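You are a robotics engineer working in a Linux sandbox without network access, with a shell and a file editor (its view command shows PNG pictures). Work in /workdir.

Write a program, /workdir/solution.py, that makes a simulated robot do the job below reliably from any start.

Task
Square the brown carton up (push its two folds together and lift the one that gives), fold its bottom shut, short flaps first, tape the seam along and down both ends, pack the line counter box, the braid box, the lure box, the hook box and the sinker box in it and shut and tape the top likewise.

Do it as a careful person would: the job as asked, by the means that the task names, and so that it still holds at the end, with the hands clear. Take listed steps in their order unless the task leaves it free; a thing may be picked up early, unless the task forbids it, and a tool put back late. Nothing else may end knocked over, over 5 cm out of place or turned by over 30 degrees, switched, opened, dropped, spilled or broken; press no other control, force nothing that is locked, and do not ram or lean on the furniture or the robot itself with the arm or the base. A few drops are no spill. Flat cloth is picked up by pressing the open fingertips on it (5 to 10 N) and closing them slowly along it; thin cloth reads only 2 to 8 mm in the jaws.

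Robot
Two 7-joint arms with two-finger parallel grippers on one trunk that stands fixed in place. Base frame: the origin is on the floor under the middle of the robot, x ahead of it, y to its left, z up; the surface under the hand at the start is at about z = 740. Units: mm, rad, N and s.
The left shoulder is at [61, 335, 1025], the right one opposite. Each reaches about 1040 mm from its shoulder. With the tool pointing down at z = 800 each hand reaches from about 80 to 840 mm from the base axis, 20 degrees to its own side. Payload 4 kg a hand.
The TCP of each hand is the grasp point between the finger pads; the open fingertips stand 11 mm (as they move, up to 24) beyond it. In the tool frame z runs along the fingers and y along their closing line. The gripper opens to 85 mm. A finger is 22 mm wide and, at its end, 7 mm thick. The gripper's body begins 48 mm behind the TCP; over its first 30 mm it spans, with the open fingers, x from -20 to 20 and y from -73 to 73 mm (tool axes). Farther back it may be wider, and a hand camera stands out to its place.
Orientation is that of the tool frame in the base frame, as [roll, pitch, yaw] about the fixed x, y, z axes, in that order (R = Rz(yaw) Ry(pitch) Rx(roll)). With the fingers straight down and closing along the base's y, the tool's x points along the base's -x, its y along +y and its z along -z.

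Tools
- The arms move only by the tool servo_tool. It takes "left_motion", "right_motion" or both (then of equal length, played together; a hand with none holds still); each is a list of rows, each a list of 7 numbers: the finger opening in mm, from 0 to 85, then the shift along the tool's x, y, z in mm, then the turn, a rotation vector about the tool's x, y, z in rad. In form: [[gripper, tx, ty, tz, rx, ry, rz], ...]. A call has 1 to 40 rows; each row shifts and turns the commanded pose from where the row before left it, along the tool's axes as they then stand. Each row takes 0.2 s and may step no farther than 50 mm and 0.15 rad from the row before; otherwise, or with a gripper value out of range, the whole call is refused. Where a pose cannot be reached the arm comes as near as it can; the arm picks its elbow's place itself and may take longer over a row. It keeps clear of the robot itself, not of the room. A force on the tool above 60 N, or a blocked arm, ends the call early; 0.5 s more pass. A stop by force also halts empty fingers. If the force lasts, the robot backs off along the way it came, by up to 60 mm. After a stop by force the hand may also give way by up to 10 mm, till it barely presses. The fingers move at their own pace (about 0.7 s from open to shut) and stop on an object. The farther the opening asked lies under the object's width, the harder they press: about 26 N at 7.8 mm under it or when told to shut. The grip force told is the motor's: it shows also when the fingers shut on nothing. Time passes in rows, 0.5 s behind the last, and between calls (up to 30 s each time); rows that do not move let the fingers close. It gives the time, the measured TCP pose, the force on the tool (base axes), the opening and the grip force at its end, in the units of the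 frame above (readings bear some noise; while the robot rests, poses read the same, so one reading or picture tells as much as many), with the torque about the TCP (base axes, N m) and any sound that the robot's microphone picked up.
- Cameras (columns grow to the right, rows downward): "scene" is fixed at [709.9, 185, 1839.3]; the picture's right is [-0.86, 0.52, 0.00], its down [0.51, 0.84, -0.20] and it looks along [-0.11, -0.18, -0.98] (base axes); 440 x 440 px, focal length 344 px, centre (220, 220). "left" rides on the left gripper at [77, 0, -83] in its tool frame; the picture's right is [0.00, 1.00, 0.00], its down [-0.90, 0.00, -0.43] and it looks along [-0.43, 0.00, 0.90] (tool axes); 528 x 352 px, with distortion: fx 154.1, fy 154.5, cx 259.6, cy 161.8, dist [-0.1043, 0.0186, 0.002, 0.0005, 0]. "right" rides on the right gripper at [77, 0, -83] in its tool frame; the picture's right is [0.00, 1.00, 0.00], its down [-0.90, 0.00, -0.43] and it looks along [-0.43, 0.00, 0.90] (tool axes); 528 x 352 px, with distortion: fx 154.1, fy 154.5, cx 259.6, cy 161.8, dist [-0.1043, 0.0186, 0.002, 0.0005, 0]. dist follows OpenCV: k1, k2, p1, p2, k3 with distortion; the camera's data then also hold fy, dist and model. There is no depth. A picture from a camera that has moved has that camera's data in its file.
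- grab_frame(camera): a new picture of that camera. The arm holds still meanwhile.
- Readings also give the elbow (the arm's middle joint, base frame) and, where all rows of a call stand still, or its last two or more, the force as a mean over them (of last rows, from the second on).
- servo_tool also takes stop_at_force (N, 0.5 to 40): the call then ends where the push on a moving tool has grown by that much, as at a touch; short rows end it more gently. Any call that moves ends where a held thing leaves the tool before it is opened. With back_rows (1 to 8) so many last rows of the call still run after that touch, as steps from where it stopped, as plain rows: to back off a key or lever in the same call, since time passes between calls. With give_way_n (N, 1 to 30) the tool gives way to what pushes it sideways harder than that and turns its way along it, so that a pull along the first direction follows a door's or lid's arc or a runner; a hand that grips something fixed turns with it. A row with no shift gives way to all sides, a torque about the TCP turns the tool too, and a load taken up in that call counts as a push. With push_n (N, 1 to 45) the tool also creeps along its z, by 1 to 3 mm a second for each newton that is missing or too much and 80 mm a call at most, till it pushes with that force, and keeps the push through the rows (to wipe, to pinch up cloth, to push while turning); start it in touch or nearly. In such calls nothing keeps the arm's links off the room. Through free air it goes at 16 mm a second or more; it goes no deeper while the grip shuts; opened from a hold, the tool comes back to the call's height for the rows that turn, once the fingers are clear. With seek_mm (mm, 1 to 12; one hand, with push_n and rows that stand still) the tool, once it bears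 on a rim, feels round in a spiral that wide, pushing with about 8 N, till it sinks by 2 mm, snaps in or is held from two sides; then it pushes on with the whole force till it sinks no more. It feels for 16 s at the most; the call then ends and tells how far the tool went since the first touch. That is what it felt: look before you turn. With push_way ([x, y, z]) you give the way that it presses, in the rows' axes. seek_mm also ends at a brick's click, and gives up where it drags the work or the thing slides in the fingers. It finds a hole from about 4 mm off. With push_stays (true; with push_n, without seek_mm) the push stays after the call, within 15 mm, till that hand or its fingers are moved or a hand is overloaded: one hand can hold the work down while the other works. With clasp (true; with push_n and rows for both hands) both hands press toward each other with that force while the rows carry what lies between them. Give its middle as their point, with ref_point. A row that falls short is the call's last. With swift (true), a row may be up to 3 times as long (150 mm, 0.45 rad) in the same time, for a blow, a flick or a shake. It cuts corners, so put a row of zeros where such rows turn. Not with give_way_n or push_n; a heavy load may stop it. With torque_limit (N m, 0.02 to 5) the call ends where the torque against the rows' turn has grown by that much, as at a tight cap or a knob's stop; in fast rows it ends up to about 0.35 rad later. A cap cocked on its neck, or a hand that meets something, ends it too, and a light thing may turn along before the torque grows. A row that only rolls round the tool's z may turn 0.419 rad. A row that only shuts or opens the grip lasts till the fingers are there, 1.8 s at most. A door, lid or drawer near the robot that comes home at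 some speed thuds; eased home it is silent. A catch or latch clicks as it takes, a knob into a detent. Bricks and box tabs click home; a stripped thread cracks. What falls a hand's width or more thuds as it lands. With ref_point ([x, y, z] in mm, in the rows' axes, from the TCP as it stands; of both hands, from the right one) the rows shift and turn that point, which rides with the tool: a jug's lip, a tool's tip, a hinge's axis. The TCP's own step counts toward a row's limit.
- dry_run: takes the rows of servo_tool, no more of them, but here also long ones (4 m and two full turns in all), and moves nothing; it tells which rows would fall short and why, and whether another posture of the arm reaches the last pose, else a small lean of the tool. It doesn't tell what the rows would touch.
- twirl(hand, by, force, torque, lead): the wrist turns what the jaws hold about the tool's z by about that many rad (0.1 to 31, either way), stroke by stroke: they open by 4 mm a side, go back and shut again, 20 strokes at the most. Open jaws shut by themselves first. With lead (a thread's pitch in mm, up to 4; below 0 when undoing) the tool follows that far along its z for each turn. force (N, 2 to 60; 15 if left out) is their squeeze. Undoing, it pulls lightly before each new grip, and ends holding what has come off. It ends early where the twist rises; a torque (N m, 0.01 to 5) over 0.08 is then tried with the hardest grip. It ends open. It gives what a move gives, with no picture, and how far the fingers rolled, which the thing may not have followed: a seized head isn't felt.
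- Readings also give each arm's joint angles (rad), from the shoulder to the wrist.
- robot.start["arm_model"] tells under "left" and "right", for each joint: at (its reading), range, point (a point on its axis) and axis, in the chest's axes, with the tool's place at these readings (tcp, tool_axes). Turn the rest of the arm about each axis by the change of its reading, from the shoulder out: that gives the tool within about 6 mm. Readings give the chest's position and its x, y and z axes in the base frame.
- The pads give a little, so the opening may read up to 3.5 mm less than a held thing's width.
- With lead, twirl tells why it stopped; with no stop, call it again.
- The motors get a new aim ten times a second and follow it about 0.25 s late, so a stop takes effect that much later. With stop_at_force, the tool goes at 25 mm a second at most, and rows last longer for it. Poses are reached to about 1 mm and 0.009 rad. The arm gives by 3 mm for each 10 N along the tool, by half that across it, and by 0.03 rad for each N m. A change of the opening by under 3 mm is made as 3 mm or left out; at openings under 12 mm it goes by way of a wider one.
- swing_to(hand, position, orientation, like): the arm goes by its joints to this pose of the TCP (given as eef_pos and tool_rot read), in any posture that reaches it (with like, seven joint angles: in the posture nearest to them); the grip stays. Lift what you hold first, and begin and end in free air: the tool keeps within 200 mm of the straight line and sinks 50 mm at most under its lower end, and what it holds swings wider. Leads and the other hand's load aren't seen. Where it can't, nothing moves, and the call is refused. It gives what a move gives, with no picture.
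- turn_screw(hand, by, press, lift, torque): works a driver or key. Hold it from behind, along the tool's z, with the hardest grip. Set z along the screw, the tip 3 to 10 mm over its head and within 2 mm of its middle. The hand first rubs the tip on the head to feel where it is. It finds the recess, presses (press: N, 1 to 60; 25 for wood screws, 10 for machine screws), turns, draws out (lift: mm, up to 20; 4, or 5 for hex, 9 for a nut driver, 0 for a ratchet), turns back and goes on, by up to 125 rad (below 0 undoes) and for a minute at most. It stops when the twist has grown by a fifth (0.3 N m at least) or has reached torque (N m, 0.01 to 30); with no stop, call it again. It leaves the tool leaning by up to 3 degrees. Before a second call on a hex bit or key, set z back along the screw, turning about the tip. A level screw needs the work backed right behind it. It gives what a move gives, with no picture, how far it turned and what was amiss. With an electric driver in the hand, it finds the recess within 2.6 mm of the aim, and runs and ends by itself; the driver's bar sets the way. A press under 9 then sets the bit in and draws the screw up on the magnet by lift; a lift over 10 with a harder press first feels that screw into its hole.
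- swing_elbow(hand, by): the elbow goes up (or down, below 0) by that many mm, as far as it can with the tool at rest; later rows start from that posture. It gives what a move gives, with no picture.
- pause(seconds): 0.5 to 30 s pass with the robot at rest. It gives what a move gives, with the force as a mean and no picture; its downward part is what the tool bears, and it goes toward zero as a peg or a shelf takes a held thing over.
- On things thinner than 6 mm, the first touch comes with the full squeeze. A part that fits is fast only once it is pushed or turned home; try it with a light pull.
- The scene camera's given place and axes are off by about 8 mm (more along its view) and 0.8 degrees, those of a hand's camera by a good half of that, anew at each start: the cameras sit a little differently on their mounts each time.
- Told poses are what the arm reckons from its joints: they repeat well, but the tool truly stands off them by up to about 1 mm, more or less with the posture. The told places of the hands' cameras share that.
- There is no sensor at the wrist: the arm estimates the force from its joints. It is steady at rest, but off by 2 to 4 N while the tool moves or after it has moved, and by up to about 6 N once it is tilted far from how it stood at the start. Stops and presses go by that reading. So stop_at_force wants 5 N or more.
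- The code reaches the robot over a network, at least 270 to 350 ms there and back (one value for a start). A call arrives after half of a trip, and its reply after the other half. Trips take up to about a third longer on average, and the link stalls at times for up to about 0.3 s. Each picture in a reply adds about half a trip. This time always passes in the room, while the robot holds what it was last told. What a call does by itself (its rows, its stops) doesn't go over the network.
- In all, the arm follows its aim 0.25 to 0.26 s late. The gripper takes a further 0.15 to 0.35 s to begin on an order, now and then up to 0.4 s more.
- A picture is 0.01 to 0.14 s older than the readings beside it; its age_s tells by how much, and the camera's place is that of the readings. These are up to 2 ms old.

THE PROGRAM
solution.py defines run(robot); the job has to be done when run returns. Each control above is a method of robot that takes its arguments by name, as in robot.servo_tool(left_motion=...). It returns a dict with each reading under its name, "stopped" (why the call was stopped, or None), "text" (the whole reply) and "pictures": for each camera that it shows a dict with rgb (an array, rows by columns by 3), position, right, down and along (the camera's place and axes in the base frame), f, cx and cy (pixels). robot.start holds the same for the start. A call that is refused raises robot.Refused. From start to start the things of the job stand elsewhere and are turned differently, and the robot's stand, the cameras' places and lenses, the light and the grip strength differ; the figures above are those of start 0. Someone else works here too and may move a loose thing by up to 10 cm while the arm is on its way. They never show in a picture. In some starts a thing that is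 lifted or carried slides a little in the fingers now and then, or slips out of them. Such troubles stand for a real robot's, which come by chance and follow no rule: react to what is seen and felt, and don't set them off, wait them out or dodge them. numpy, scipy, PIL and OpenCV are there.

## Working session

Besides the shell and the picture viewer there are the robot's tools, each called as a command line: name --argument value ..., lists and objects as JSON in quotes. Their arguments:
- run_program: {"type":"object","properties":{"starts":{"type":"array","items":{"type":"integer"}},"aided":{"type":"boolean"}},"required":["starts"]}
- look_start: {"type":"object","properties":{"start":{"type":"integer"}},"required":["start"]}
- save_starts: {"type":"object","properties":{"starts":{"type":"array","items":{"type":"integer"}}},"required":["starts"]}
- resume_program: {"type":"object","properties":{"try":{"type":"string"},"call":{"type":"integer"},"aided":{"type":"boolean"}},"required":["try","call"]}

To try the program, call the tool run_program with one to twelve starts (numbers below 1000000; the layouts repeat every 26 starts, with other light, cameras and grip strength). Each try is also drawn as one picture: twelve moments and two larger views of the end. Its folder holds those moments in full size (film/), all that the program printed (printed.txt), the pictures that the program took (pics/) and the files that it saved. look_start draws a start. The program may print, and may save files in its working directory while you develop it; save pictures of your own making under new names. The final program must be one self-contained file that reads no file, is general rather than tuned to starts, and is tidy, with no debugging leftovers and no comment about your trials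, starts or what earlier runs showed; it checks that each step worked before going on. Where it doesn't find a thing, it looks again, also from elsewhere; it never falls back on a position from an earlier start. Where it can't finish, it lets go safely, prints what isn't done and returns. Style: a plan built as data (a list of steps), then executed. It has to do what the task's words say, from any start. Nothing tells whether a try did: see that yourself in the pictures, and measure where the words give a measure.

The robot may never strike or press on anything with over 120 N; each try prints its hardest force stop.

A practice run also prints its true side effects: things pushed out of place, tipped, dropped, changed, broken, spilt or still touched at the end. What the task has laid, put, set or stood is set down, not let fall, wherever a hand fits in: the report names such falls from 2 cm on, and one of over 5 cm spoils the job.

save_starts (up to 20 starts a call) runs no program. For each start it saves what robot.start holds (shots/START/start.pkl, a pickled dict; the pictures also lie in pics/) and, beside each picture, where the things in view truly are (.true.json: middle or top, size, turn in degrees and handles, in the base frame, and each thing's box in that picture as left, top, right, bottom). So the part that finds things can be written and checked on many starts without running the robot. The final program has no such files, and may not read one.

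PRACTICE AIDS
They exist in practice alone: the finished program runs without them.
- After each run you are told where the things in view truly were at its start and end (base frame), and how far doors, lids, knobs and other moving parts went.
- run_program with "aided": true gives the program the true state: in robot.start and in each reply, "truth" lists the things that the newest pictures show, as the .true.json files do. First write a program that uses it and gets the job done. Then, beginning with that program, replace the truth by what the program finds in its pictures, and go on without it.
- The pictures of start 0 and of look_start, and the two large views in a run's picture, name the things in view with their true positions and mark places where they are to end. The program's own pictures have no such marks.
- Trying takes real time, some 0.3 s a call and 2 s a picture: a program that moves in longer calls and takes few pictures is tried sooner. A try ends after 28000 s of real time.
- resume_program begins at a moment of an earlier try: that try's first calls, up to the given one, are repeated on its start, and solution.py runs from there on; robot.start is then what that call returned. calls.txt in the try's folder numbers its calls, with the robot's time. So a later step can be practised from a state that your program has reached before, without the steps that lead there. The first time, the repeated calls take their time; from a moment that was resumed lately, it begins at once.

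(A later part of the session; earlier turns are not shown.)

```bash
cd /workdir && cat src/50_job* src/60_square*
```

```text
# ---------------------------------------------------------------- what is known while the job goes on

BOXES = {'line counter box': ((85, 52, 40), (27, 7, 0.8, 150)),
         'braid box': ((75, 52, 36), (120, 45, 0.25, 70)),
         'lure box': ((110, 38, 28), (217, 25, 0.4, 110)),
         'hook box': ((66, 38, 24), (4, 11, 0.5, 175)),
         'sinker box': ((60, 44, 28), (54, 10, 0.6, 150))}
ON_LEGS, ON_BOTTOM = TABLE + 126, TABLE + 52      # height of the carton's middle
TABLE_TOP = block(np.eye(4), (150, 1500), (-900, 900), (0, TABLE))
OVERHEAD = block(np.eye(4), (-500, 1500), (-900, 900), (1560, 2500))
TRIES = 3


class Job:
    def __init__(self, robot):
        self.robot = robot
        self.mounts = {camera: np.zeros(6) for camera in MOUNT_SPREAD}
        self.casts = {camera: colour_cast(robot.start['pictures'][camera]) for camera in MOUNT_SPREAD}
        self.carton, self.gun = Carton(), Gun()
        self.boxes = {name: Box(name, *looks) for name, looks in BOXES.items()}
        self.packed, self.held = [], {}
        self.grasp, self.first_glimpse = {}, {}      # a grasp is a held thing's pose in the tool frame
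        self.edge = self.leaflet = self.box_places = self.gun_home = self.gun_rest = None
        self.arms = Arms(robot, self.obstacles)

    def things(self, *but):
        """Blocks of the things that are in no hand."""
        return [part for thing in (self.carton, self.gun, *self.boxes.values())
                if thing not in but and thing not in self.held.values() for part in thing.bulk()]

    def obstacles(self):
        if self.gun_home is None:
            return [(raised(TABLE_TOP[0], 150), TABLE_TOP[1]), OVERHEAD]
        return self.room() + self.things()

    def room(self):
        """The table, the overhead camera's space, the sloping leaflet, the wall and the clutter beyond the gun."""
        return [TABLE_TOP, OVERHEAD, block(self.leaflet @ pose(rotation=turn(X, 36)), (0, 700), (0, 300), (-200, 0)),
                block(self.leaflet, (-900, 1200), (260, 500), (0, 1200)),
                block(self.gun_home, (-200, 600), (100, 700), (-30, 60))]

    def take(self, *cameras):
        arms = self.arms.body('left') + self.arms.body('right')
        return [View(camera, self.robot.grab_frame(camera=camera)['pictures'][camera], self.casts[camera], self.mounts, arms)
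                for camera in cameras or MOUNT_SPREAD]

    def stand_by(self, target, nearer=0, hands=HANDS):
        """Hands to where their cameras look at a place from either side."""
        for hand in hands:
            eyes = [target + (-130 - nearer - k, (300 - nearer) * SIDE[hand], 330 + k / 3) for k in range(0, 250, 60)]
            with contextlib.suppress(NoWay):
                self.arms.travel(hand, [self.arms.roomy(hand, [camera_at(eye, target) for eye in eyes])])

    def park(self, hand):
        """A hand out of the other's way, with its camera still on the carton."""
        self.arms.travel(hand, [camera_at(vec(360, 40 + 490 * SIDE[hand], 1130), vec(600, 90, TABLE))])

    def sight_carton(self, views, unknown):
        """Fit the carton to pictures; unknown gives the range of each angle that may have changed much."""
        carton, others = self.carton, self.things(self.carton, *self.packed)
        carton.spread[4:] = [0, 0, 5 * (carton.angle > 5 or 6 in unknown)] + [0] * 8 if carton.lying else \
            [0.5, 0.5, 3] + [8] * 4 + [2 * (carton.state[11] < 45)] * 4
        first = carton.state.copy()
        for span, step, turns in ((18, 6, range(-6, 7, 3)), (120, 8, range(-32, 33, 4))):
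            carton.state = first.copy()
            for _ in range(1 + bool(unknown)):
                search(carton, views, span, step, turns, others)
                for k, (low, high) in unknown.items():
                    search(carton, views, 12 * carton.lying, 6, np.arange(low, high + 1, 4) - carton.state[k], others, k)
                span, step, turns = 9, 3, range(-2, 3, 2)
            refine([carton], views, others)
            if agreement(carton, views, others)[0] > 0.3:
                return True
        carton.state = first
        return False

    def see_carton(self, unknown=(), hands=()):
        """Look at the carton; the named hands are free to go and look.  Gives its middle, level."""
        any_shape = {6: (2, 100)} if self.carton.lying else dict.fromkeys(range(7, 11), (-8, 92))
        for attempt in range(TRIES):
            self.stand_by(self.carton.middle()[:3, 3], 70 * attempt, hands)
            if self.sight_carton(self.take(), any_shape if attempt else dict(unknown)):
                return upright(*self.carton.middle()[:3, 3], self.carton.state[3])
        raise Trouble('the carton is not to be seen')

    def sight(self, thing, views):
        """Fit a thing on the table to pictures: near its last place, else anywhere."""
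        others, first = self.things(thing, *self.packed), thing.state.copy()
        search(thing, views, 12, 3, range(-6, 7, 3), others)
        refine([thing], views, others)
        edges, colour = agreement(thing, views, others)
        if edges < 0.5 or colour < 0.15:
            edges, colour = find(thing, views, others)
        if edges < 0.45 or colour < 0.15:
            thing.state = first
            return False
        return True

    def see(self, thing, hands):
        """Look at a thing on the table, if need be from elsewhere too."""
        for attempt in range(TRIES + 1):
            if attempt:
                self.stand_by(thing.place()[:3, 3] * (0.8 if thing is self.gun else 1, 1, 1), 70 * (attempt - 1), hands)
            if self.sight(thing, self.take('scene', *hands)):
                return thing.place()
        raise Trouble('the %s is not to be seen' % thing.name)

    def pick(self, hand, thing):
        """Take note that the jaws have closed on a thing."""
        arms, tool = self.arms, inverse(self.arms.pose(hand))
        self.held[hand], self.grasp[hand] = thing, tool @ thing.place()
        arms.load[hand] = [(tool @ M, half) for M, half in thing.bulk()]
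        arms.least_width[hand] = (arms.width(hand) + arms.opening[hand]) / 2
        if thing is not self.carton:
            self.first_glimpse[hand] = self.glimpse(hand)

    def glimpse(self, hand):
        """How far off its grasp the hand's camera sees the held thing; None if that is not clear."""
        thing, views = self.held[hand], self.take(hand)
        thing.hold(self.arms.pose(hand) @ self.grasp[hand])
        usual, thing.spread = thing.spread, vec(8, 3, 6, 1.5, 1.5, 8)
        refine([thing], views, reaches=(12, 9, 6, 4, 3, 2, 1.5))
        thing.spread = usual
        return thing.state.copy() if agreement(thing, views)[0] > 0.35 else None

    def present_grasp(self, hand):
        """The grasp, with what the held thing has slid between the jaws since it was taken."""
        first, now = self.first_glimpse[hand], self.glimpse(hand)
        if first is None or now is None:
            return self.grasp[hand]
        x, _, z, _, _, pitch = now - first
        return self.grasp[hand] @ pose((x, 0, z), turn(Y, pitch))

    def let_go(self, hand, opening, rests):
        """Open a hand.  What it held is taken to rest at the given pose."""
        self.held.pop(hand).put(rests)
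        self.arms.load[hand] = ()
        self.arms.grip(**{hand: opening})

    def under(self, hand, height):
        """Where the thing of a hand would come to lie if it dropped straight down."""
        M = self.arms.pose(hand) @ self.grasp[hand]
        return upright(*M[:2, 3], height, yaw_of(M))

    def least_lean(self, hand, make, leans, spare=8):
        """The first of these leans at which the poses made with it are all within reach."""
        room = [self.arms.chain[hand].spare_reach(*make(lean)) for lean in leans]
        return leans[int(np.argmax(np.minimum(room, spare)))]

    def best_spot(self, height, works, off_boxes):
        """Where the carton best stands: on the table, off the other things, and in reach for the works.

        Each work is a hand and the poses that it has to take, in the carton's frame.
        """
        loose = outline([part for box in self.boxes.values() if box not in self.packed for part in box.blocks()], 5)
        hand = self.gun.place() @ GUN_GRASP
        arm = np.vstack([np.linspace(hand[:3, 3], wrist(hand), 8), np.linspace(wrist(hand), self.arms.chain['left'].shoulder, 14)])
        places = np.array([(x, y, height) for x in range(440, 760, 10) for y in range(-60, 300, 10)], float)
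        best = -np.inf, None
        for yaw in range(75, 111, 5):
            R = turn(Z, yaw)

            def outside(points, half):
                out = np.abs((points - places[:, None]) @ R) - half
                return (np.linalg.norm(np.maximum(out, 0), axis=2) + np.minimum(out.max(axis=2), 0)).min(axis=1)

            corners = places[:, None] + np.array([(114 * a, 79 * b, 0) for a in (1, -1) for b in (1, -1)]) @ R.T
            rooms = [-apply(inverse(self.edge), corners)[..., 1].max(axis=1) + 5,
                     -apply(inverse(self.leaflet), corners)[..., 1].max(axis=1) - 30,
                     outside(loose, (114, 79, 200)) - off_boxes, outside(arm, (114, 79, 60)) - 55]
            for hand, poses in works:
                wrists = places[:, None] + np.array([wrist(M) for M in poses]) @ R.T
                arms = wrists - self.arms.chain[hand].shoulder
                stretch = np.linalg.norm(arms, axis=2)
                elbow = np.arccos(np.clip((stretch - 78600 / stretch) / 628, -1, 1))
                bend = np.arccos((arms * (np.array([M[:3, 2] for M in poses]) @ R.T)).sum(axis=2) / stretch) - elbow
                crossing = 130 + SIDE[hand] * wrists[..., 1]
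                rooms += [2 * np.min([720 - stretch, stretch - 290], axis=(0, 2)), np.min([150 * (1.9 - bend), crossing], axis=(0, 2))]
            marks = sum(np.minimum(room, 25) + 3 * np.minimum(room, 0) for room in rooms)
            marks -= abs(yaw - 90) / 4 + np.linalg.norm(places[:, :2] - (580, 100), axis=1) / 50
            if marks.max() > best[0]:
                self.dbg = np.array(rooms)[:, marks.argmax()]
                best = marks.max(), pose(places[marks.argmax()], R)
        return best[1]


def find_flat(job, views):
    """Find the flat carton in the scene picture, then in those of the hands, whose nearer cameras tell its place better."""
    carton = job.carton
    for mount in job.mounts.values():
        mount[:] = 0
    find(carton, views[:1])
    seen_from_above = carton.state[:3].copy()
    search(carton, views[1:], 40, 4, range(-4, 5, 2))
    refine([carton], views[1:])
    job.mounts['scene'][:3] = (carton.state[:3] - seen_from_above) @ views[0].told[:3, :3]
    refine([carton], views, reaches=(7, 5, 4, 3, 2), mounts=job.mounts)
    return agreement(carton, views)[0] > 0.4


def look_round(job):
    """Find everything, and from several sides, which also tells how the cameras sit on their mounts."""
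    carton, gun, arms = job.carton, job.gun, job.arms
    for attempt in range(TRIES):
        job.stand_by(vec(600, 60, TABLE + 40), 70 * attempt)
        views = job.take()
        if find_flat(job, views):
            break
    else:
        raise Trouble('the flat carton is not to be seen')
    middle, near = apply(carton.place(), [(0, 0, 0), (-230, -60, 0)])
    sights = {'left': [(vec(640, 330, 1090), vec(1000, 120, TABLE), Z), (middle + (-40, 30, 330), middle, X),
                       (middle + (-100, 20, 280), middle - 30 * X, Y)],
              'right': [(near + (20, -30, 330), near, X), (near + (0, -60, 270), near + 40 * X, -Y)]}
    for hand in HANDS:
        back = arms.aim[hand]
        for place, target, up in sights[hand]:
            arms.travel(hand, [camera_at(place, target, up)])
            views += job.take(hand)
        arms.travel(hand, [back])
    refine([carton], views, reaches=(6, 4, 3, 2, 1.5), mounts=job.mounts)
    found = [carton]
    for thing in (gun, *job.boxes.values()):
        if find(thing, views, [part for other in found for part in other.bulk()])[0] > 0.4:
            found.append(thing)
    for _ in range(2):
        refine(found, views, mounts=job.mounts)
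    job.edge = border(views[0], carton, 1, (-280, 450), (60, 330))
    job.leaflet = border(views[0], carton, -1, (-130, 130), (130, 480))
    for thing in (gun, *job.boxes.values()):
        if thing not in found:
            thing.state[:2] = (900, 100) if thing is gun else near[:2]
            job.see(thing, HANDS)
    job.leaflet = job.leaflet @ pose((apply(inverse(job.leaflet), gun.place()[:3, 3])[0] + 130, 0, 0))
    job.gun_home, job.box_places = gun.place(), [box.place()[:2, 3] for box in job.boxes.values()]


# ---------------------------------------------------------------- squaring the carton up
# The flat carton's frame has its origin on the table under the near fold, and x points to the far fold.

def flat_frame(carton):
    return carton.place() @ pose((-185, 0, -Carton.BOARD))


def near_finger(C, x, z):
    return C @ hand_at(vec(x, 0, z), DOWN, (11, 0, 20))


def far_finger(C, x, z, lean=0):
    return C @ hand_at(vec(x, 0, z + max(lean, 0) / 5), turn(Y, lean) @ DOWN, (-11, 0, 20))


def cage(C, angle, depth=0, back=0):
    """The open right hand astride the upper near corner of the lying carton, whose walls meet at this angle."""
    opening, lean = 55, 25
    R = frame(vec(sin(lean), 0, -cos(lean)), -Y)
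    z = 8 + 150 * sin(angle) - opening * sin(lean) - depth
    if angle > 90 - lean:
        x = 150 - (4 + (z - 4) * cos(angle)) / sin(angle)
    else:
        x = 147 - 150 * cos(angle) + (4 + 150 * sin(angle) - z) * sin(lean) / cos(lean)
    return C @ hand_at(vec(x - back, 0, z), R, (0, -np.sign(R[0, 1]) * opening / 2, tip(opening)))


def room_to_square(job, C, others):
    """By how much the tightest of the needs of squaring is met, were the flat carton at C."""
    taken = [block(C, (-26, 400), (-33, 33), (-50, 200)), block(C, (0, 370), (-127, 127), (-50, 200))]
    left, right = (job.arms.chain[hand] for hand in HANDS)
    return min(distances(others, taken).min() - 6,
               left.spare_reach(far_finger(C, 380, 3, -6), far_finger(C, 263, 6, 14), far_finger(C, 246, 6, 22)) - 6,
               right.spare_reach(cage(C, 135), near_finger(C, 0, 160)) - 6,
               415 - left.spare_reach(C @ pose((126, 0, 79), turn(X, -90)) @ LEG_PINCH @ pose((0, 0, -60))),
               -apply(inverse(job.edge) @ C, [(0, 51, 0), (390, 51, 0)])[:, 1].max() - 15,
               -apply(inverse(job.leaflet) @ C, [(0, -127, 0), (370, -127, 0)])[:, 1].max() - 10)


def slide_flat(job):
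    """Slide the flat carton under two fingertips until both folds are free and in reach."""
    arms = job.arms
    shoves = sorted(itertools.product(range(-180, 91, 10), range(-100, 181, 10), range(-20, 46, 5)),
                    key=lambda shove: np.hypot(*shove[:2]) + 2.5 * abs(shove[2]))
    for _ in range(TRIES):
        C, others = flat_frame(job.carton), outline(job.things(job.carton), 9)
        if room_to_square(job, C, others) > -3:
            return
        best = -np.inf, C
        for x, y, turned in shoves:
            goal = C @ upright(185 + x, y, 0, turned) @ pose((-185, 0, 0))
            room = room_to_square(job, goal, others)
            if room > best[0] + 0.5 and all(distances(others, [block(between(C, goal, share), (0, 370), (-127, 127),
                                                                     (-50, 200))]).min() > 0 for share in (0.25, 0.5, 0.75)):
                best = room, goal
            if best[0] > 4:
                break
        if best[0] < room_to_square(job, C, others) + 3:
            return
        stations = [between(C, best[1], share) for share in np.linspace(0, 1, 7)]
        ways = {}
        for hand, x in (('left', 280), ('right', 50)):
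            toward = unit((arms.chain[hand].shoulder - apply(C, (x, 0, 0)))[:2] @ C[:2, :2])

            def press(lean):
                R = frame(-vec(*toward * sin(lean), cos(lean)), X)
                return [station @ hand_on(vec(x, 0, 5.5), Z, R) for station in stations]

            ways[hand] = press(job.least_lean(hand, press, (12, 20, 28, 36, 44), 15))
            arms.opening[hand] = 0
            arms.travel(hand, [raised(ways[hand][0], 70)] + ways[hand])
        job.see_carton()
        if apart(flat_frame(job.carton), C)[0] < 12:
            arms.move(**{hand: raised(way[0], 15) for hand, way in ways.items()})
            arms.move(**{hand: way[0] for hand, way in ways.items()}, speed=20, rest=1)
            arms.go(**ways, speed=40, spin=10, rest=1)
            arms.move(**{hand: raised(arms.aim[hand], 80) for hand in HANDS})
            job.carton.put(best[1] @ pose((185, 0, Carton.BOARD)))
        job.see_carton(hands=HANDS)


def pop_open(job, harder):
    """Push the two folds together and lift the near one, which gives."""
    arms, carton = job.arms, job.carton
    arms.opening.update(left=50, right=50)
    for _ in range(TRIES):
        C = flat_frame(carton)
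        lean = job.least_lean('left', lambda lean: [far_finger(C, 380, 3, lean), far_finger(C, 380, 60, lean)], (0, -3, -6, -9), 5)
        arms.travel('left', [far_finger(C, 380, 60, lean), far_finger(C, 378, 3, lean), far_finger(C, 246, 6, 22)],
                    others=[near_finger(C, 24, 140)])
        arms.travel('right', [near_finger(C, -6, 90), near_finger(C, -6, 3), near_finger(C, 24, 140), cage(C, 135)],
                    others=[far_finger(C, 275, 6, 16)])
        job.see_carton()
        if max(apart(flat_frame(carton), C)) < 10:
            break
        slide_flat(job)
    C = flat_frame(carton)

    def squeeze(far, near, z, **how):
        arms.move(left=far_finger(C, far, z, lean), right=near_finger(C, near, z), **how)

    squeeze(378, -6, 45)
    squeeze(378, -6, 3, speed=50)
    squeeze(366, 10, 3, speed=20)
    squeeze(366, 12, 23, speed=20)
    squeeze(354 - harder, 24 + harder, 23, speed=10, rest=2)
    arms.move(left=far_finger(C, 354 - harder, 6, lean), right=near_finger(C, 24, 78), speed=30, rest=3)
    push = (arms.force('left') - arms.force('right')) @ C[:3, 0] / 2
    carton.put(C @ pose((175, 0, Carton.BOARD)))
    carton.state[6] = 35
    if push > 19:
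        squeeze(366, 10, 3, speed=20)
        squeeze(378, -6, 3, speed=20)
    elif job.sight_carton(job.take(), {6: (3, 47)}) and carton.angle > 20:
        angles = (45, 55, 65, 78, 60, 45, 35)
        arms.move(left=[far_finger(C, 244 + 150 * cos(a), 6, max(lean, a - 62)) for a in angles],
                  right=[near_finger(C, 24, 150 * sin(a) - 8) for a in angles], speed=40, rest=2)
        arms.move(left=far_finger(C, 381, 6, lean), right=near_finger(C, 8, 60), speed=40)
    arms.move(left=raised(arms.aim['left'], 55), right=near_finger(C, -6, 160))
    carton.put(C @ pose((190, 0, Carton.BOARD)))


def overbend(job):
    """Push the walls well past the square and keep them there, so that they spring back to the square."""
    arms, carton = job.arms, job.carton
    C, first = flat_frame(carton), min(carton.angle, 88)
    lean = job.least_lean('left', lambda lean: [far_finger(C, 378, 6, lean)], (0, -3, -6, -9), 5)
    angles = np.linspace(first, 90, 8)
    drawn = 150 * (cos(first) - cos(angles))
    behind = [far_finger(C, 372 - shift, 6, max(lean, a - 68)) for a, shift in zip(angles, drawn)]
    astride = [cage(C, a, -1, shift) for a, shift in zip(angles, drawn)]
    arms.opening.update(left=50, right=55)
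    if apart(arms.aim['left'], behind[0])[0] > 30:
        arms.travel('left', [behind[0] @ pose((8, 0, -90))] + behind)
    arms.travel('right', [cage(C, first, -60, 15)] + astride + [cage(C, 135, 0, drawn[-1])])
    arms.move(left=behind[0] @ pose((4, 0, 0)), right=cage(C, first, -3, 10), speed=100)
    arms.move(left=behind, right=astride, speed=40, rest=1)
    arms.move(right=cage(C, 90, 6, drawn[-1]), speed=15, rest=1)
    C = C @ pose((1.5 - drawn[-1], 0, 0))
    arms.move(left=[far_finger(C, 390, 6, 20), far_finger(C, 470, 30, 0), far_finger(C, 500, 200, -20)])
    arms.move(right=[cage(C, *step) for step in ((95, 5), (100, 4), (110, 2), (120, 1), (137, 1))], speed=30)
    arms.wait(30)
    arms.move(right=[cage(C, a, -4) for a in (120, 110, 100, 90)] + [cage(C, 90, -10, 10), cage(C, 90, -80, 20)], speed=50)
    carton.put(C @ pose((185, 0, Carton.BOARD)))
    carton.state[6] = 88


def square_up(job):
    for attempt in range(2 * TRIES + 1):
        if job.carton.angle > 85:
            return
        if job.carton.angle < 12:
            pop_open(job, min(2 * attempt, 6))
            job.see_carton({6: (2, 50)})
        else:
            overbend(job)
            job.see_carton({6: (30, 98)}, HANDS)
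    raise Trouble('the carton does not stay square')


LEG_PINCH = pose((0, -77, 103), frame(vec(-sin(30), 0, -cos(30)), -X))


def stand_up(job):
    """Pinch the upper long flap of the bottom and stand the carton on its top flaps."""
    arms, carton = job.arms, job.carton
    W = job.best_spot(ON_LEGS, [('left', [raised(LEG_PINCH, 20)]), *closing_works(), *clasping_works(0)], 20)
    for _ in range(2 * TRIES):
        if carton.lying and carton.angle < 80:
            square_up(job)
        K = carton.middle()
        if not carton.lying and max(apart(K, W)) < 20:
            return
        carried = [pose((*between(K, W, share)[:2, 3], height), between(K, W, share)[:3, :3]) @ LEG_PINCH
                   for share, height in ((0, 890), (0.25, 925), (0.5, 935), (0.75, 920), (1, 890))]
        arms.opening['left'] = 50
        arms.travel('left', [K @ LEG_PINCH @ pose((0, 0, -70)), K @ LEG_PINCH, *carried, W @ LEG_PINCH])
        job.see_carton()
        if apart(carton.middle(), K)[0] > 10:
            continue
        arms.move(left=carton.middle() @ LEG_PINCH, rest=1)
        arms.grip(left=0)
        if arms.width('left') > 1:
            job.pick('left', carton)
            try:
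                arms.move(left=carried, speed=80, spin=22, rest=1)
                arms.go(left=raised(W, 2) @ LEG_PINCH, speed=25, rest=2, guard=12)
            except Lost:
                pass
            middle = arms.pose('left') @ inverse(LEG_PINCH)
            carton.lying = middle[2, 2] < 0.7
            rests = upright(*middle[:2, 3], TABLE + Carton.BOARD if carton.lying else ON_LEGS, yaw_of(middle))
            job.let_go('left', 40, rests @ pose(-75 * carton.lying * X))
        arms.opening['left'] = 40
        arms.move(left=arms.aim['left'] @ pose((0, 0, -60)), rest=1)
        job.see_carton({6: (78, 100)}, HANDS)
    raise Trouble('the carton does not stand in its place')
```

```bash
cd /workdir && cat src/70_shut*
```

```text
# ---------------------------------------------------------------- folding the flaps
# Poses are in the standing carton's frame: x along the seam to the robot's left, y towards the robot.

def on_flap(out, folded, along_flap):
    """A place on the outer face of the flap on this side, and that face's normal."""
    hinge = 112 * out + 47 * Z if abs(out[0]) > 0.5 else 77 * out + 51 * Z
    normal = cos(folded) * out + sin(folded) * Z
    return hinge + along_flap * (cos(folded) * Z - sin(folded) * out) + 2 * normal, normal


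def short_finger(hand, folded, off=0):
    out, lean = SIDE[hand] * X, np.interp(folded, (0, 90, 135), (40, 25, 15))
    place, normal = on_flap(out, folded, 60)
    return hand_on(place + off * normal, normal, frame(-sin(lean) * out - cos(lean) * Z, out))


def near_flap_finger(folded, off=0):
    """The right hand bears on the flap's edge at first: a level push would slide the light carton away."""
    R = turn(Y, -25) @ turn(X, -25) @ frame(-Z, -Y)
    if folded < 60:
        return hand_at(on_flap(Y, folded, Carton.FLAP)[0] - 55 * X, R, (0, 0, tip(0) + off))
    place, normal = on_flap(Y, folded, 64)
    return hand_on(place + off * normal - 55 * X, normal, R)


def far_flap_finger(folded, off=0, lean=0):
    place, normal = on_flap(-Y, folded, 60)
    return hand_on(place + off * normal - 10 * X, normal, turn(X, -lean) @ frame(-sin(35) * X - cos(35) * Z, X))


def on_short_flaps(off, lean):
    """The open left hand by the far wall, with a fingertip on each short flap."""
    return hand_at(vec(0, -45, 30), turn(X, -lean) @ turn(Y, 6) @ frame(-Z, -Y), (0, 0, tip(85) + off))


def bar(x, z, y):
    """The shut right hand, nearly level, with its fingers across the seam."""
    return hand_at(vec(x, y, z), frame(-cos(14) * Y - sin(14) * Z, Z), (-11, 0, 24))


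def closing_works():
    return [('left', [short_finger('left', 0, 20), short_finger('left', 60), on_short_flaps(112, 10),
                      raised(far_flap_finger(0, 15, 10), 30), gun_at(-160, 0, 88) @ GUN_GRASP, gun_at(160, 0, 50) @ GUN_GRASP]),
            ('right', [short_finger('right', 0, 20), short_finger('right', 120), near_flap_finger(0, 15),
                       near_flap_finger(90), bar(40, 120, -40), bar(-60, 75, 110)])]


def farthest_fold(job, side):
    """How far a short flap can be bent into the carton before it meets what is packed."""
    W, packed = job.carton.middle(), [part for box in job.packed for part in box.blocks()]
    for folded in range(90, 135):
        sheet = [on_flap(side * X, folded, r)[0] + y * Y for r in (40, 60, Carton.FLAP) for y in range(-70, 71, 10)]
        if distances(apply(W, sheet), packed).min() < 4:
            return folded
    return 135


def fold_short_flaps(job):
    """Bend both short flaps well past the level, so that they spring back to near it."""
    arms, carton = job.arms, job.carton
    arms.opening.update(left=0, right=0)
    W = job.see_carton()
    overbent = {hand: farthest_fold(job, SIDE[hand]) for hand in HANDS}
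    for _ in range(2 * TRIES):
        first = {'left': carton.flaps[0], 'right': carton.flaps[2]}
        if min(first.values()) > 66:
            return

        def stroke(hand):
            return [W @ short_finger(hand, folded) for folded in np.linspace(first[hand], overbent[hand], 12)]

        for hand in HANDS:
            arms.travel(hand, [W @ short_finger(hand, first[hand], 25)] + stroke(hand))
        before, W = W, job.see_carton()
        if max(apart(before, W)) > 12:
            continue
        arms.move(**{hand: stroke(hand) for hand in HANDS}, speed=40)
        arms.wait(20)
        arms.move(**{hand: [W @ short_finger(hand, folded, 3) for folded in (overbent[hand] - 12, 95, 80)]
                     + [W @ raised(short_finger(hand, 70, 3), 85)] for hand in HANDS}, speed=60)
        carton.flaps[::2] = 78
        W = job.see_carton({7: (-8, 96), 9: (-8, 96)})
    raise Trouble('the short flaps do not stay down')


def fold_long_flaps(job):
    """Fold both long flaps and keep them shut for a while, so that they stay half shut.

    The short flaps stand up a little and would bar the first long one, so the left hand holds them down meanwhile.
    """
    arms, carton = job.arms, job.carton
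    W = job.see_carton()
    for _ in range(2 * TRIES):
        near, far = carton.flaps[1::2]
        if min(near, far) > 46:
            return
        lean = job.least_lean('left', lambda lean: [W @ on_short_flaps(112, lean)], (0, 4, 7, 10))
        hold = far < 20

        def near_stroke():
            return [W @ near_flap_finger(folded) for folded in np.linspace(near, 97, 12)]

        arms.opening.update(left=85, right=0)
        if hold:
            arms.travel('left', [W @ on_short_flaps(off, lean) for off in (112, 0)])
        arms.travel('right', [W @ near_flap_finger(near, 25)] + near_stroke())
        before, W = W, job.see_carton()
        if max(apart(before, W)) > 12:
            continue
        if hold:
            arms.move(left=[W @ on_short_flaps(off, lean) for off in (60, 0)], speed=50, rest=1)
        arms.move(right=near_stroke(), speed=30, rest=1)
        if hold:
            arms.move(left=W @ on_short_flaps(112, lean))
        carton.flaps[:3] = 90
        W = job.see_carton({8: (-8, 92)})
        if carton.flaps[1] < 70:
            arms.move(right=raised(arms.aim['right'], 100))
            W = job.see_carton({8: (-8, 92)})
            continue
        lean = job.least_lean('left', lambda lean: [W @ raised(far_flap_finger(0, 15, lean), 30)], (0, 5, 10, 15))
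        stroke = [W @ far_flap_finger(far, 12, lean)] + [W @ far_flap_finger(a, 0, lean) for a in np.linspace(far, 93, 9)]
        arms.opening['left'] = 0
        arms.travel('left', [raised(stroke[0], 40)] + stroke)
        arms.move(right=raised(arms.aim['right'], -7), speed=20)      # pins the carton to the table
        arms.move(left=stroke, speed=30)
        arms.wait(45)
        arms.move(left=[W @ far_flap_finger(a, 3, lean) for a in (80, 65, 50, 38)] + [W @ raised(far_flap_finger(38, 3, lean), 50)],
                  right=[W @ near_flap_finger(a, 5) for a in (80, 65, 50, 38)] + [W @ near_flap_finger(38, 50)], speed=50)
        carton.flaps[:] = 87, 50, 87, 50
        W = job.see_carton({8: (-8, 92), 10: (-8, 92)})
    raise Trouble('the long flaps do not fold')


# ---------------------------------------------------------------- the tape gun

GUN_GRASP = pose((-95, -30, 5), frame(vec(sin(52), 0, -cos(52)), Z))
HANDLE_END = vec(-178, -30, 6)


def end_pinch(G, askew=0, pitch=25):
    """The left hand round the very end of the gun's handle, pointing along it and down by the pitch."""
    return G @ pose(HANDLE_END, turn(Z, askew) @ frame(vec(cos(pitch), 0, -sin(pitch)), Z))


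def shove_gun(job, plan):
    """Slide the gun on the table by the end of its handle.

    From the gun's pose, plan gives how far to swivel it about its roll and how far then to pull it.
    """
    arms, G = job.arms, job.gun.place()
    arms.opening['left'] = 60
    for _ in range(TRIES):
        swivel, pull = plan(G)
        turned = G @ upright(0, 0, 0, swivel)
        goal = turned @ pose((-pull, 0, 0))
        pitch = job.least_lean('left', lambda pitch: [end_pinch(G, swivel, pitch), end_pinch(goal, 0, pitch)], (49, 41, 33, 25), 12)
        arc = [end_pinch(G @ upright(0, 0, 0, a), swivel - a, pitch) for a in np.linspace(0, swivel, 5)]
        pulled = end_pinch(goal, 0, pitch)
        arms.travel('left', [arc[0] @ pose((12, 0, -65))] + arc + [pulled, pulled @ pose((12, 0, -65))])
        before, G = G, job.see(job.gun, ['left'])
        if max(apart(before, G)) < 6:
            break
    arms.move(left=arc[0], speed=60)
    arms.opening['left'] = 42
    arms.move(left=arc, speed=25)
    arms.grip(left=0)
    if arms.width('left') > 15:
        arms.go(left=pulled, speed=40, rest=1)
        job.gun.put(goal)
    arms.grip(left=60)
    arms.move(left=arms.aim['left'] @ pose((12, 0, -65)), speed=60)
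    job.see(job.gun, ['left'])


def draw_gun_near(job):
    """Swivel and pull the gun no farther than it takes for the left hand to reach round its handle."""
    chain = job.arms.chain['left']

    def plan(G):
        turned = (yaw_of(G) - yaw_of(job.gun_home) + 180) % 360 - 180
        least = next((a for a in range(0, 30, 2) if chain.spare_reach(end_pinch(G, a)) > 5), 30)
        ways = [(a, pull) for a in range(least, int(max(least, 21 - turned)) + 1) for pull in range(0, 200, 5)]
        return max(ways, key=lambda way: 9 * min(10, chain.spare_reach(
            G @ upright(0, 0, 0, way[0]) @ pose((-way[1], 0, 0)) @ GUN_GRASP)) - way[0] - way[1])

    for _ in range(TRIES):
        if chain.spare_reach(job.gun.place() @ GUN_GRASP) > 3:
            return
        shove_gun(job, plan)
    if chain.spare_reach(job.gun.place() @ GUN_GRASP) < 0:
        raise Trouble('the tape gun is out of reach')


def push_gun_home(job):
    def plan(G):
        return 0, -apply(inverse(G), job.gun_home[:3, 3])[0]

    for _ in range(TRIES):
        if abs(plan(job.gun.place())[1]) < 22:
            return
        shove_gun(job, plan)
    raise Trouble('the tape gun is not back in its place')


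def gun_at(x, z, pitch):
    """The gun with its roller's axle at (x, z) over the seam and its handle raised by this angle."""
    nose, back = -cos(pitch) * X - sin(pitch) * Z, cos(pitch) * Z - sin(pitch) * X
    return pose((x, 0, z), np.column_stack([nose, back, Y])) @ pose(-Gun.ROLLER)


def way_up(grasp):
    """The gun's way off the table: first nearer, for the stretched arm can hardly lift it."""
    back = -unit(grasp[:3, 2] * (1, 1, 0))
    return [pose(nearer * back + height * Z) @ grasp for nearer, height in ((3, 8), (60, 22), (100, 150))]


def take_gun(job, later):
    """Take the gun by its handle, in a posture that suits the later poses."""
    arms, gun = job.arms, job.gun
    for _ in range(2 * TRIES):
        draw_gun_near(job)
        G = gun.place()
        grasp = G @ GUN_GRASP
        arms.opening['left'] = 60
        arms.travel('left', [grasp @ pose((0, 0, -110)), grasp, *way_up(grasp)], later)
        if max(apart(job.see(gun, ['left']), G)) > 15 or arms.chain['left'].spare_reach(gun.place() @ GUN_GRASP) < 0:
            continue
        grasp = gun.place() @ GUN_GRASP
        arms.move(left=grasp @ pose((0, 0, -55)))
        arms.move(left=grasp, speed=60, rest=1)
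        arms.grip(left=0)
        if 19 < arms.width('left') < 26:
            if job.gun_rest is None:
                job.gun_rest = gun.place()
            gun.put(arms.pose('left') @ inverse(GUN_GRASP))
            job.pick('left', gun)
            arms.move(left=way_up(grasp), speed=45)
            return
        arms.grip(left=60)
        arms.move(left=grasp @ pose((0, 0, -110)))
    raise Trouble('the tape gun cannot be taken')


def lay_gun_down(job):
    arms = job.arms
    rest = job.gun_rest @ inverse(job.grasp['left'])
    arms.travel('left', [*way_up(rest)[::-1], rest])
    rest = job.gun_rest @ inverse(job.present_grasp('left'))
    arms.move(left=way_up(rest)[1::-1], speed=60)
    arms.go(left=raised(rest, -1), speed=25, rest=1, guard=12)
    job.let_go('left', 60, job.gun_rest)
    arms.move(left=arms.aim['left'] @ pose((0, 0, -110)))
    job.see(job.gun, ['left'])


def with_gun(job, later, work):
    """Take the gun, do some work with it and lay it down, unless it slips out on the way."""
    try:
        take_gun(job, later)
        work()
        lay_gun_down(job)
    except Lost:
        job.let_go('left', 60, job.under('left', Gun.HEIGHT))
        job.sight(job.gun, job.take())


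# Where the roller's axle is aimed (x, z) and the handle's pitch.  The aim lies a little inside the carton,
# and the springs of arm and grip turn that into the roller's pressure.
UP_THE_NEAR_END = [(-135, -5, 88), (-115, -5, 88), (-115, 48, 88), (-118, 62, 88), (-113, 70, 88), (-99, 69, 88),
                   (-88, 61, 88), (-70, 60, 88)]
ALONG_THE_SEAM = [(0, 60, 65), (80, 60, 40)]
DOWN_THE_FAR_END = [(110, 60, 35), (119, 59, 33), (123, 54, 31), (121, 45, 30), (113, 42, 30), (113, 0, 30),
                    (115, 0, 40)]
CUTTING = [(115, 0, pitch) for pitch in (47, 52, 56, 60)]
AWAY = [(140, 0, 56), (170, 40, 56)]


def hold_flaps(job):
    """Press the long flaps down with the right hand, its fingertips just past the far flap's edge."""
    arms, carton = job.arms, job.carton
    arms.opening['right'] = 0
    for _ in range(TRIES):
        W = job.see_carton({8: (30, 92), 10: (30, 92)}, ['left'])
        y = max(on_flap(-Y, carton.flaps[3], Carton.FLAP)[0][1] - 6, -27)
        above, pressing = W @ bar(40, 75 + Carton.FLAP * cos(min(carton.flaps[1::2])), y), W @ bar(40, 44, y)
        arms.travel('right', [above, pressing, W @ bar(40, 75, 110), W @ bar(-60, 75, 110), W @ bar(-60, 45, -2)],
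                    others=[W @ gun_at(x, z, 88) @ GUN_GRASP for x, z in ((-165, 30), (-115, -5), (-70, 60))])
        arms.move(right=pressing, speed=40, rest=1)
        carton.flaps[:] = 88
        W = job.see_carton({8: (30, 92), 10: (30, 92)})
        if min(carton.flaps[1::2]) > 80:
            return W
        arms.move(right=above, speed=60)
    raise Trouble('the flaps cannot be held shut')


def run_tape(job, way):
    """With the gun in hand, lay one strip up the near end, along the seam and down the far end, and cut it."""
    arms = job.arms
    arms.travel('left', way)
    W, grasp = job.see_carton(), inverse(job.present_grasp('left'))

    def roll(stations, speed=30):
        arms.move(left=[W @ gun_at(*station) @ grasp for station in stations], speed=speed, rest=1)

    roll(UP_THE_NEAR_END)
    arms.move(right=[raised(arms.aim['right'], 25), W @ bar(40, 75, 110)])
    roll(ALONG_THE_SEAM, 45)
    arms.move(right=[W @ bar(-60, 75, 110), W @ bar(-60, 70, -2)])
    arms.move(right=W @ bar(-60, 44, -2), speed=20, rest=1)
    W = job.see_carton()
    roll(DOWN_THE_FAR_END)
    for station in CUTTING:
        roll([station])
        if arms.heard('snap'):
            break
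    roll(AWAY, 60)


def tape_shows(view, W, strip, beside):
    """How much the colour along a strip on the carton differs from that on both sides of it."""
    colours = [np.log(np.median(sample(view.rgb, view.pixels(apply(W, strip + k * beside))), axis=0) + 10)
               for k in (0, -1, 1)]
    return min(np.linalg.norm(colours[0] - other) for other in colours[1:])


def taped(job):
    """Whether tape is seen down both ends and along the seam."""
    W = job.carton.middle()
    for hand in HANDS:
        eyes = [vec(SIDE[hand] * (300 - k / 2), 30 + k, 190 + k / 2) for k in (0, 40, 80, 120)]
        job.arms.travel(hand, [job.arms.roomy(hand, [W @ camera_at(eye, vec(SIDE[hand] * 100, 0, 20)) for eye in eyes])])
    W, marks = job.see_carton(), []
    for hand, view in zip(HANDS, job.take(*HANDS)):
        down = np.array([(SIDE[hand] * 114, y, z) for y in range(-12, 13, 4) for z in range(12, 26, 3)])
        top = np.array([(SIDE[hand] * x, y, 54) for y in (-15, -10, 10, 15) for x in range(10, 80, 8)])
        marks += [tape_shows(view, W, strip, 48 * Y) for strip in (down, top)]
    return min(marks) > 0.1


def tape_seam(job):
    arms = job.arms
    for _ in range(TRIES):
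        W = hold_flaps(job)
        way = [W @ gun_at(*station) @ GUN_GRASP
               for station in [(-165, 30, 88)] + UP_THE_NEAR_END + ALONG_THE_SEAM + DOWN_THE_FAR_END + CUTTING + AWAY]
        with_gun(job, way, lambda: run_tape(job, way))
        arms.move(right=[raised(arms.aim['right'], 30), W @ bar(0, 130, 100)])
        if taped(job):
            return
    raise Trouble('the tape does not show all along')


# ---------------------------------------------------------------- turning the carton over

def clasp(hand, rolled, off, lifted):
    """The open hand with its fingertips at an end wall, while the carton is rolled about its seam."""
    end, pitch = SIDE[hand] * X, 30 - rolled * 65 / 180
    return raised(pose(rotation=turn(X, rolled)) @ hand_on((114 + off) * end, end, frame(-cos(pitch) * end - sin(pitch) * Z, -Z), 85), lifted)


def clasping_works(rolled):
    return [(hand, [clasp(hand, rolled, 50, 20), clasp(hand, rolled, 0, 85)]) for hand in HANDS]


def turn_over(job):
    """Clasp the carton by its ends, roll it half a turn and set it down on its taped bottom."""
    arms, carton = job.arms, job.carton
    packing = [('left', [pose((x, 15, 180), turn(X, 7) @ DOWN) for x in (-26, 40)]),
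               ('right', [pose((-48, -20, 180), turn(X, -16) @ DOWN)])]
    goal = job.best_spot(ON_BOTTOM + 1, packing + closing_works() + clasping_works(180), 40)
    arms.opening.update(left=85, right=85)
    W = carton.middle()
    for _ in range(TRIES):
        W = upright(*W[:3, 3], yaw_of(W))
        high = raised(goal, W[2, 3] - goal[2, 3])

        def roll(hand, nearer):
            return [between(W, high, a / 180) @ pose(nearer * sin(a) * Y) @ clasp(hand, a, -4, 85) for a in range(0, 181, 15)]

        nearer = max(job.least_lean(hand, lambda nearer: roll(hand, nearer), (0, 25, 50, 75), 15) for hand in HANDS)
        ways = {hand: roll(hand, nearer) + [goal @ clasp(hand, 180, -4, 20)] for hand in HANDS}
        for hand in HANDS:
            arms.travel(hand, [W @ clasp(hand, 0, 50, 20), W @ clasp(hand, 0, 0, 0)] + ways[hand])
        before, W = W, job.see_carton()
        if max(apart(before, W)) < 8:
            break
    arms.move(**{hand: W @ clasp(hand, 0, 8, 0) for hand in HANDS}, speed=80)
    arms.move(**{hand: W @ clasp(hand, 0, -4, 0) for hand in HANDS}, speed=15, rest=1)
    arms.move(**{hand: W @ clasp(hand, 0, -4, 40) for hand in HANDS}, speed=60)
    arms.move(**ways, speed=80, spin=28)
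    arms.move(**{hand: goal @ clasp(hand, 180, -4, 0) for hand in HANDS}, speed=25, rest=2)
    arms.move(**{hand: [goal @ clasp(hand, 180, 15, 0), goal @ clasp(hand, 180, 50, 70)] for hand in HANDS}, speed=80)
    carton.put(raised(goal, -1))
    carton.state[6:] = [180 - carton.angle] + [0] * 4 + [90] * 4
    job.see_carton(hands=HANDS)
```

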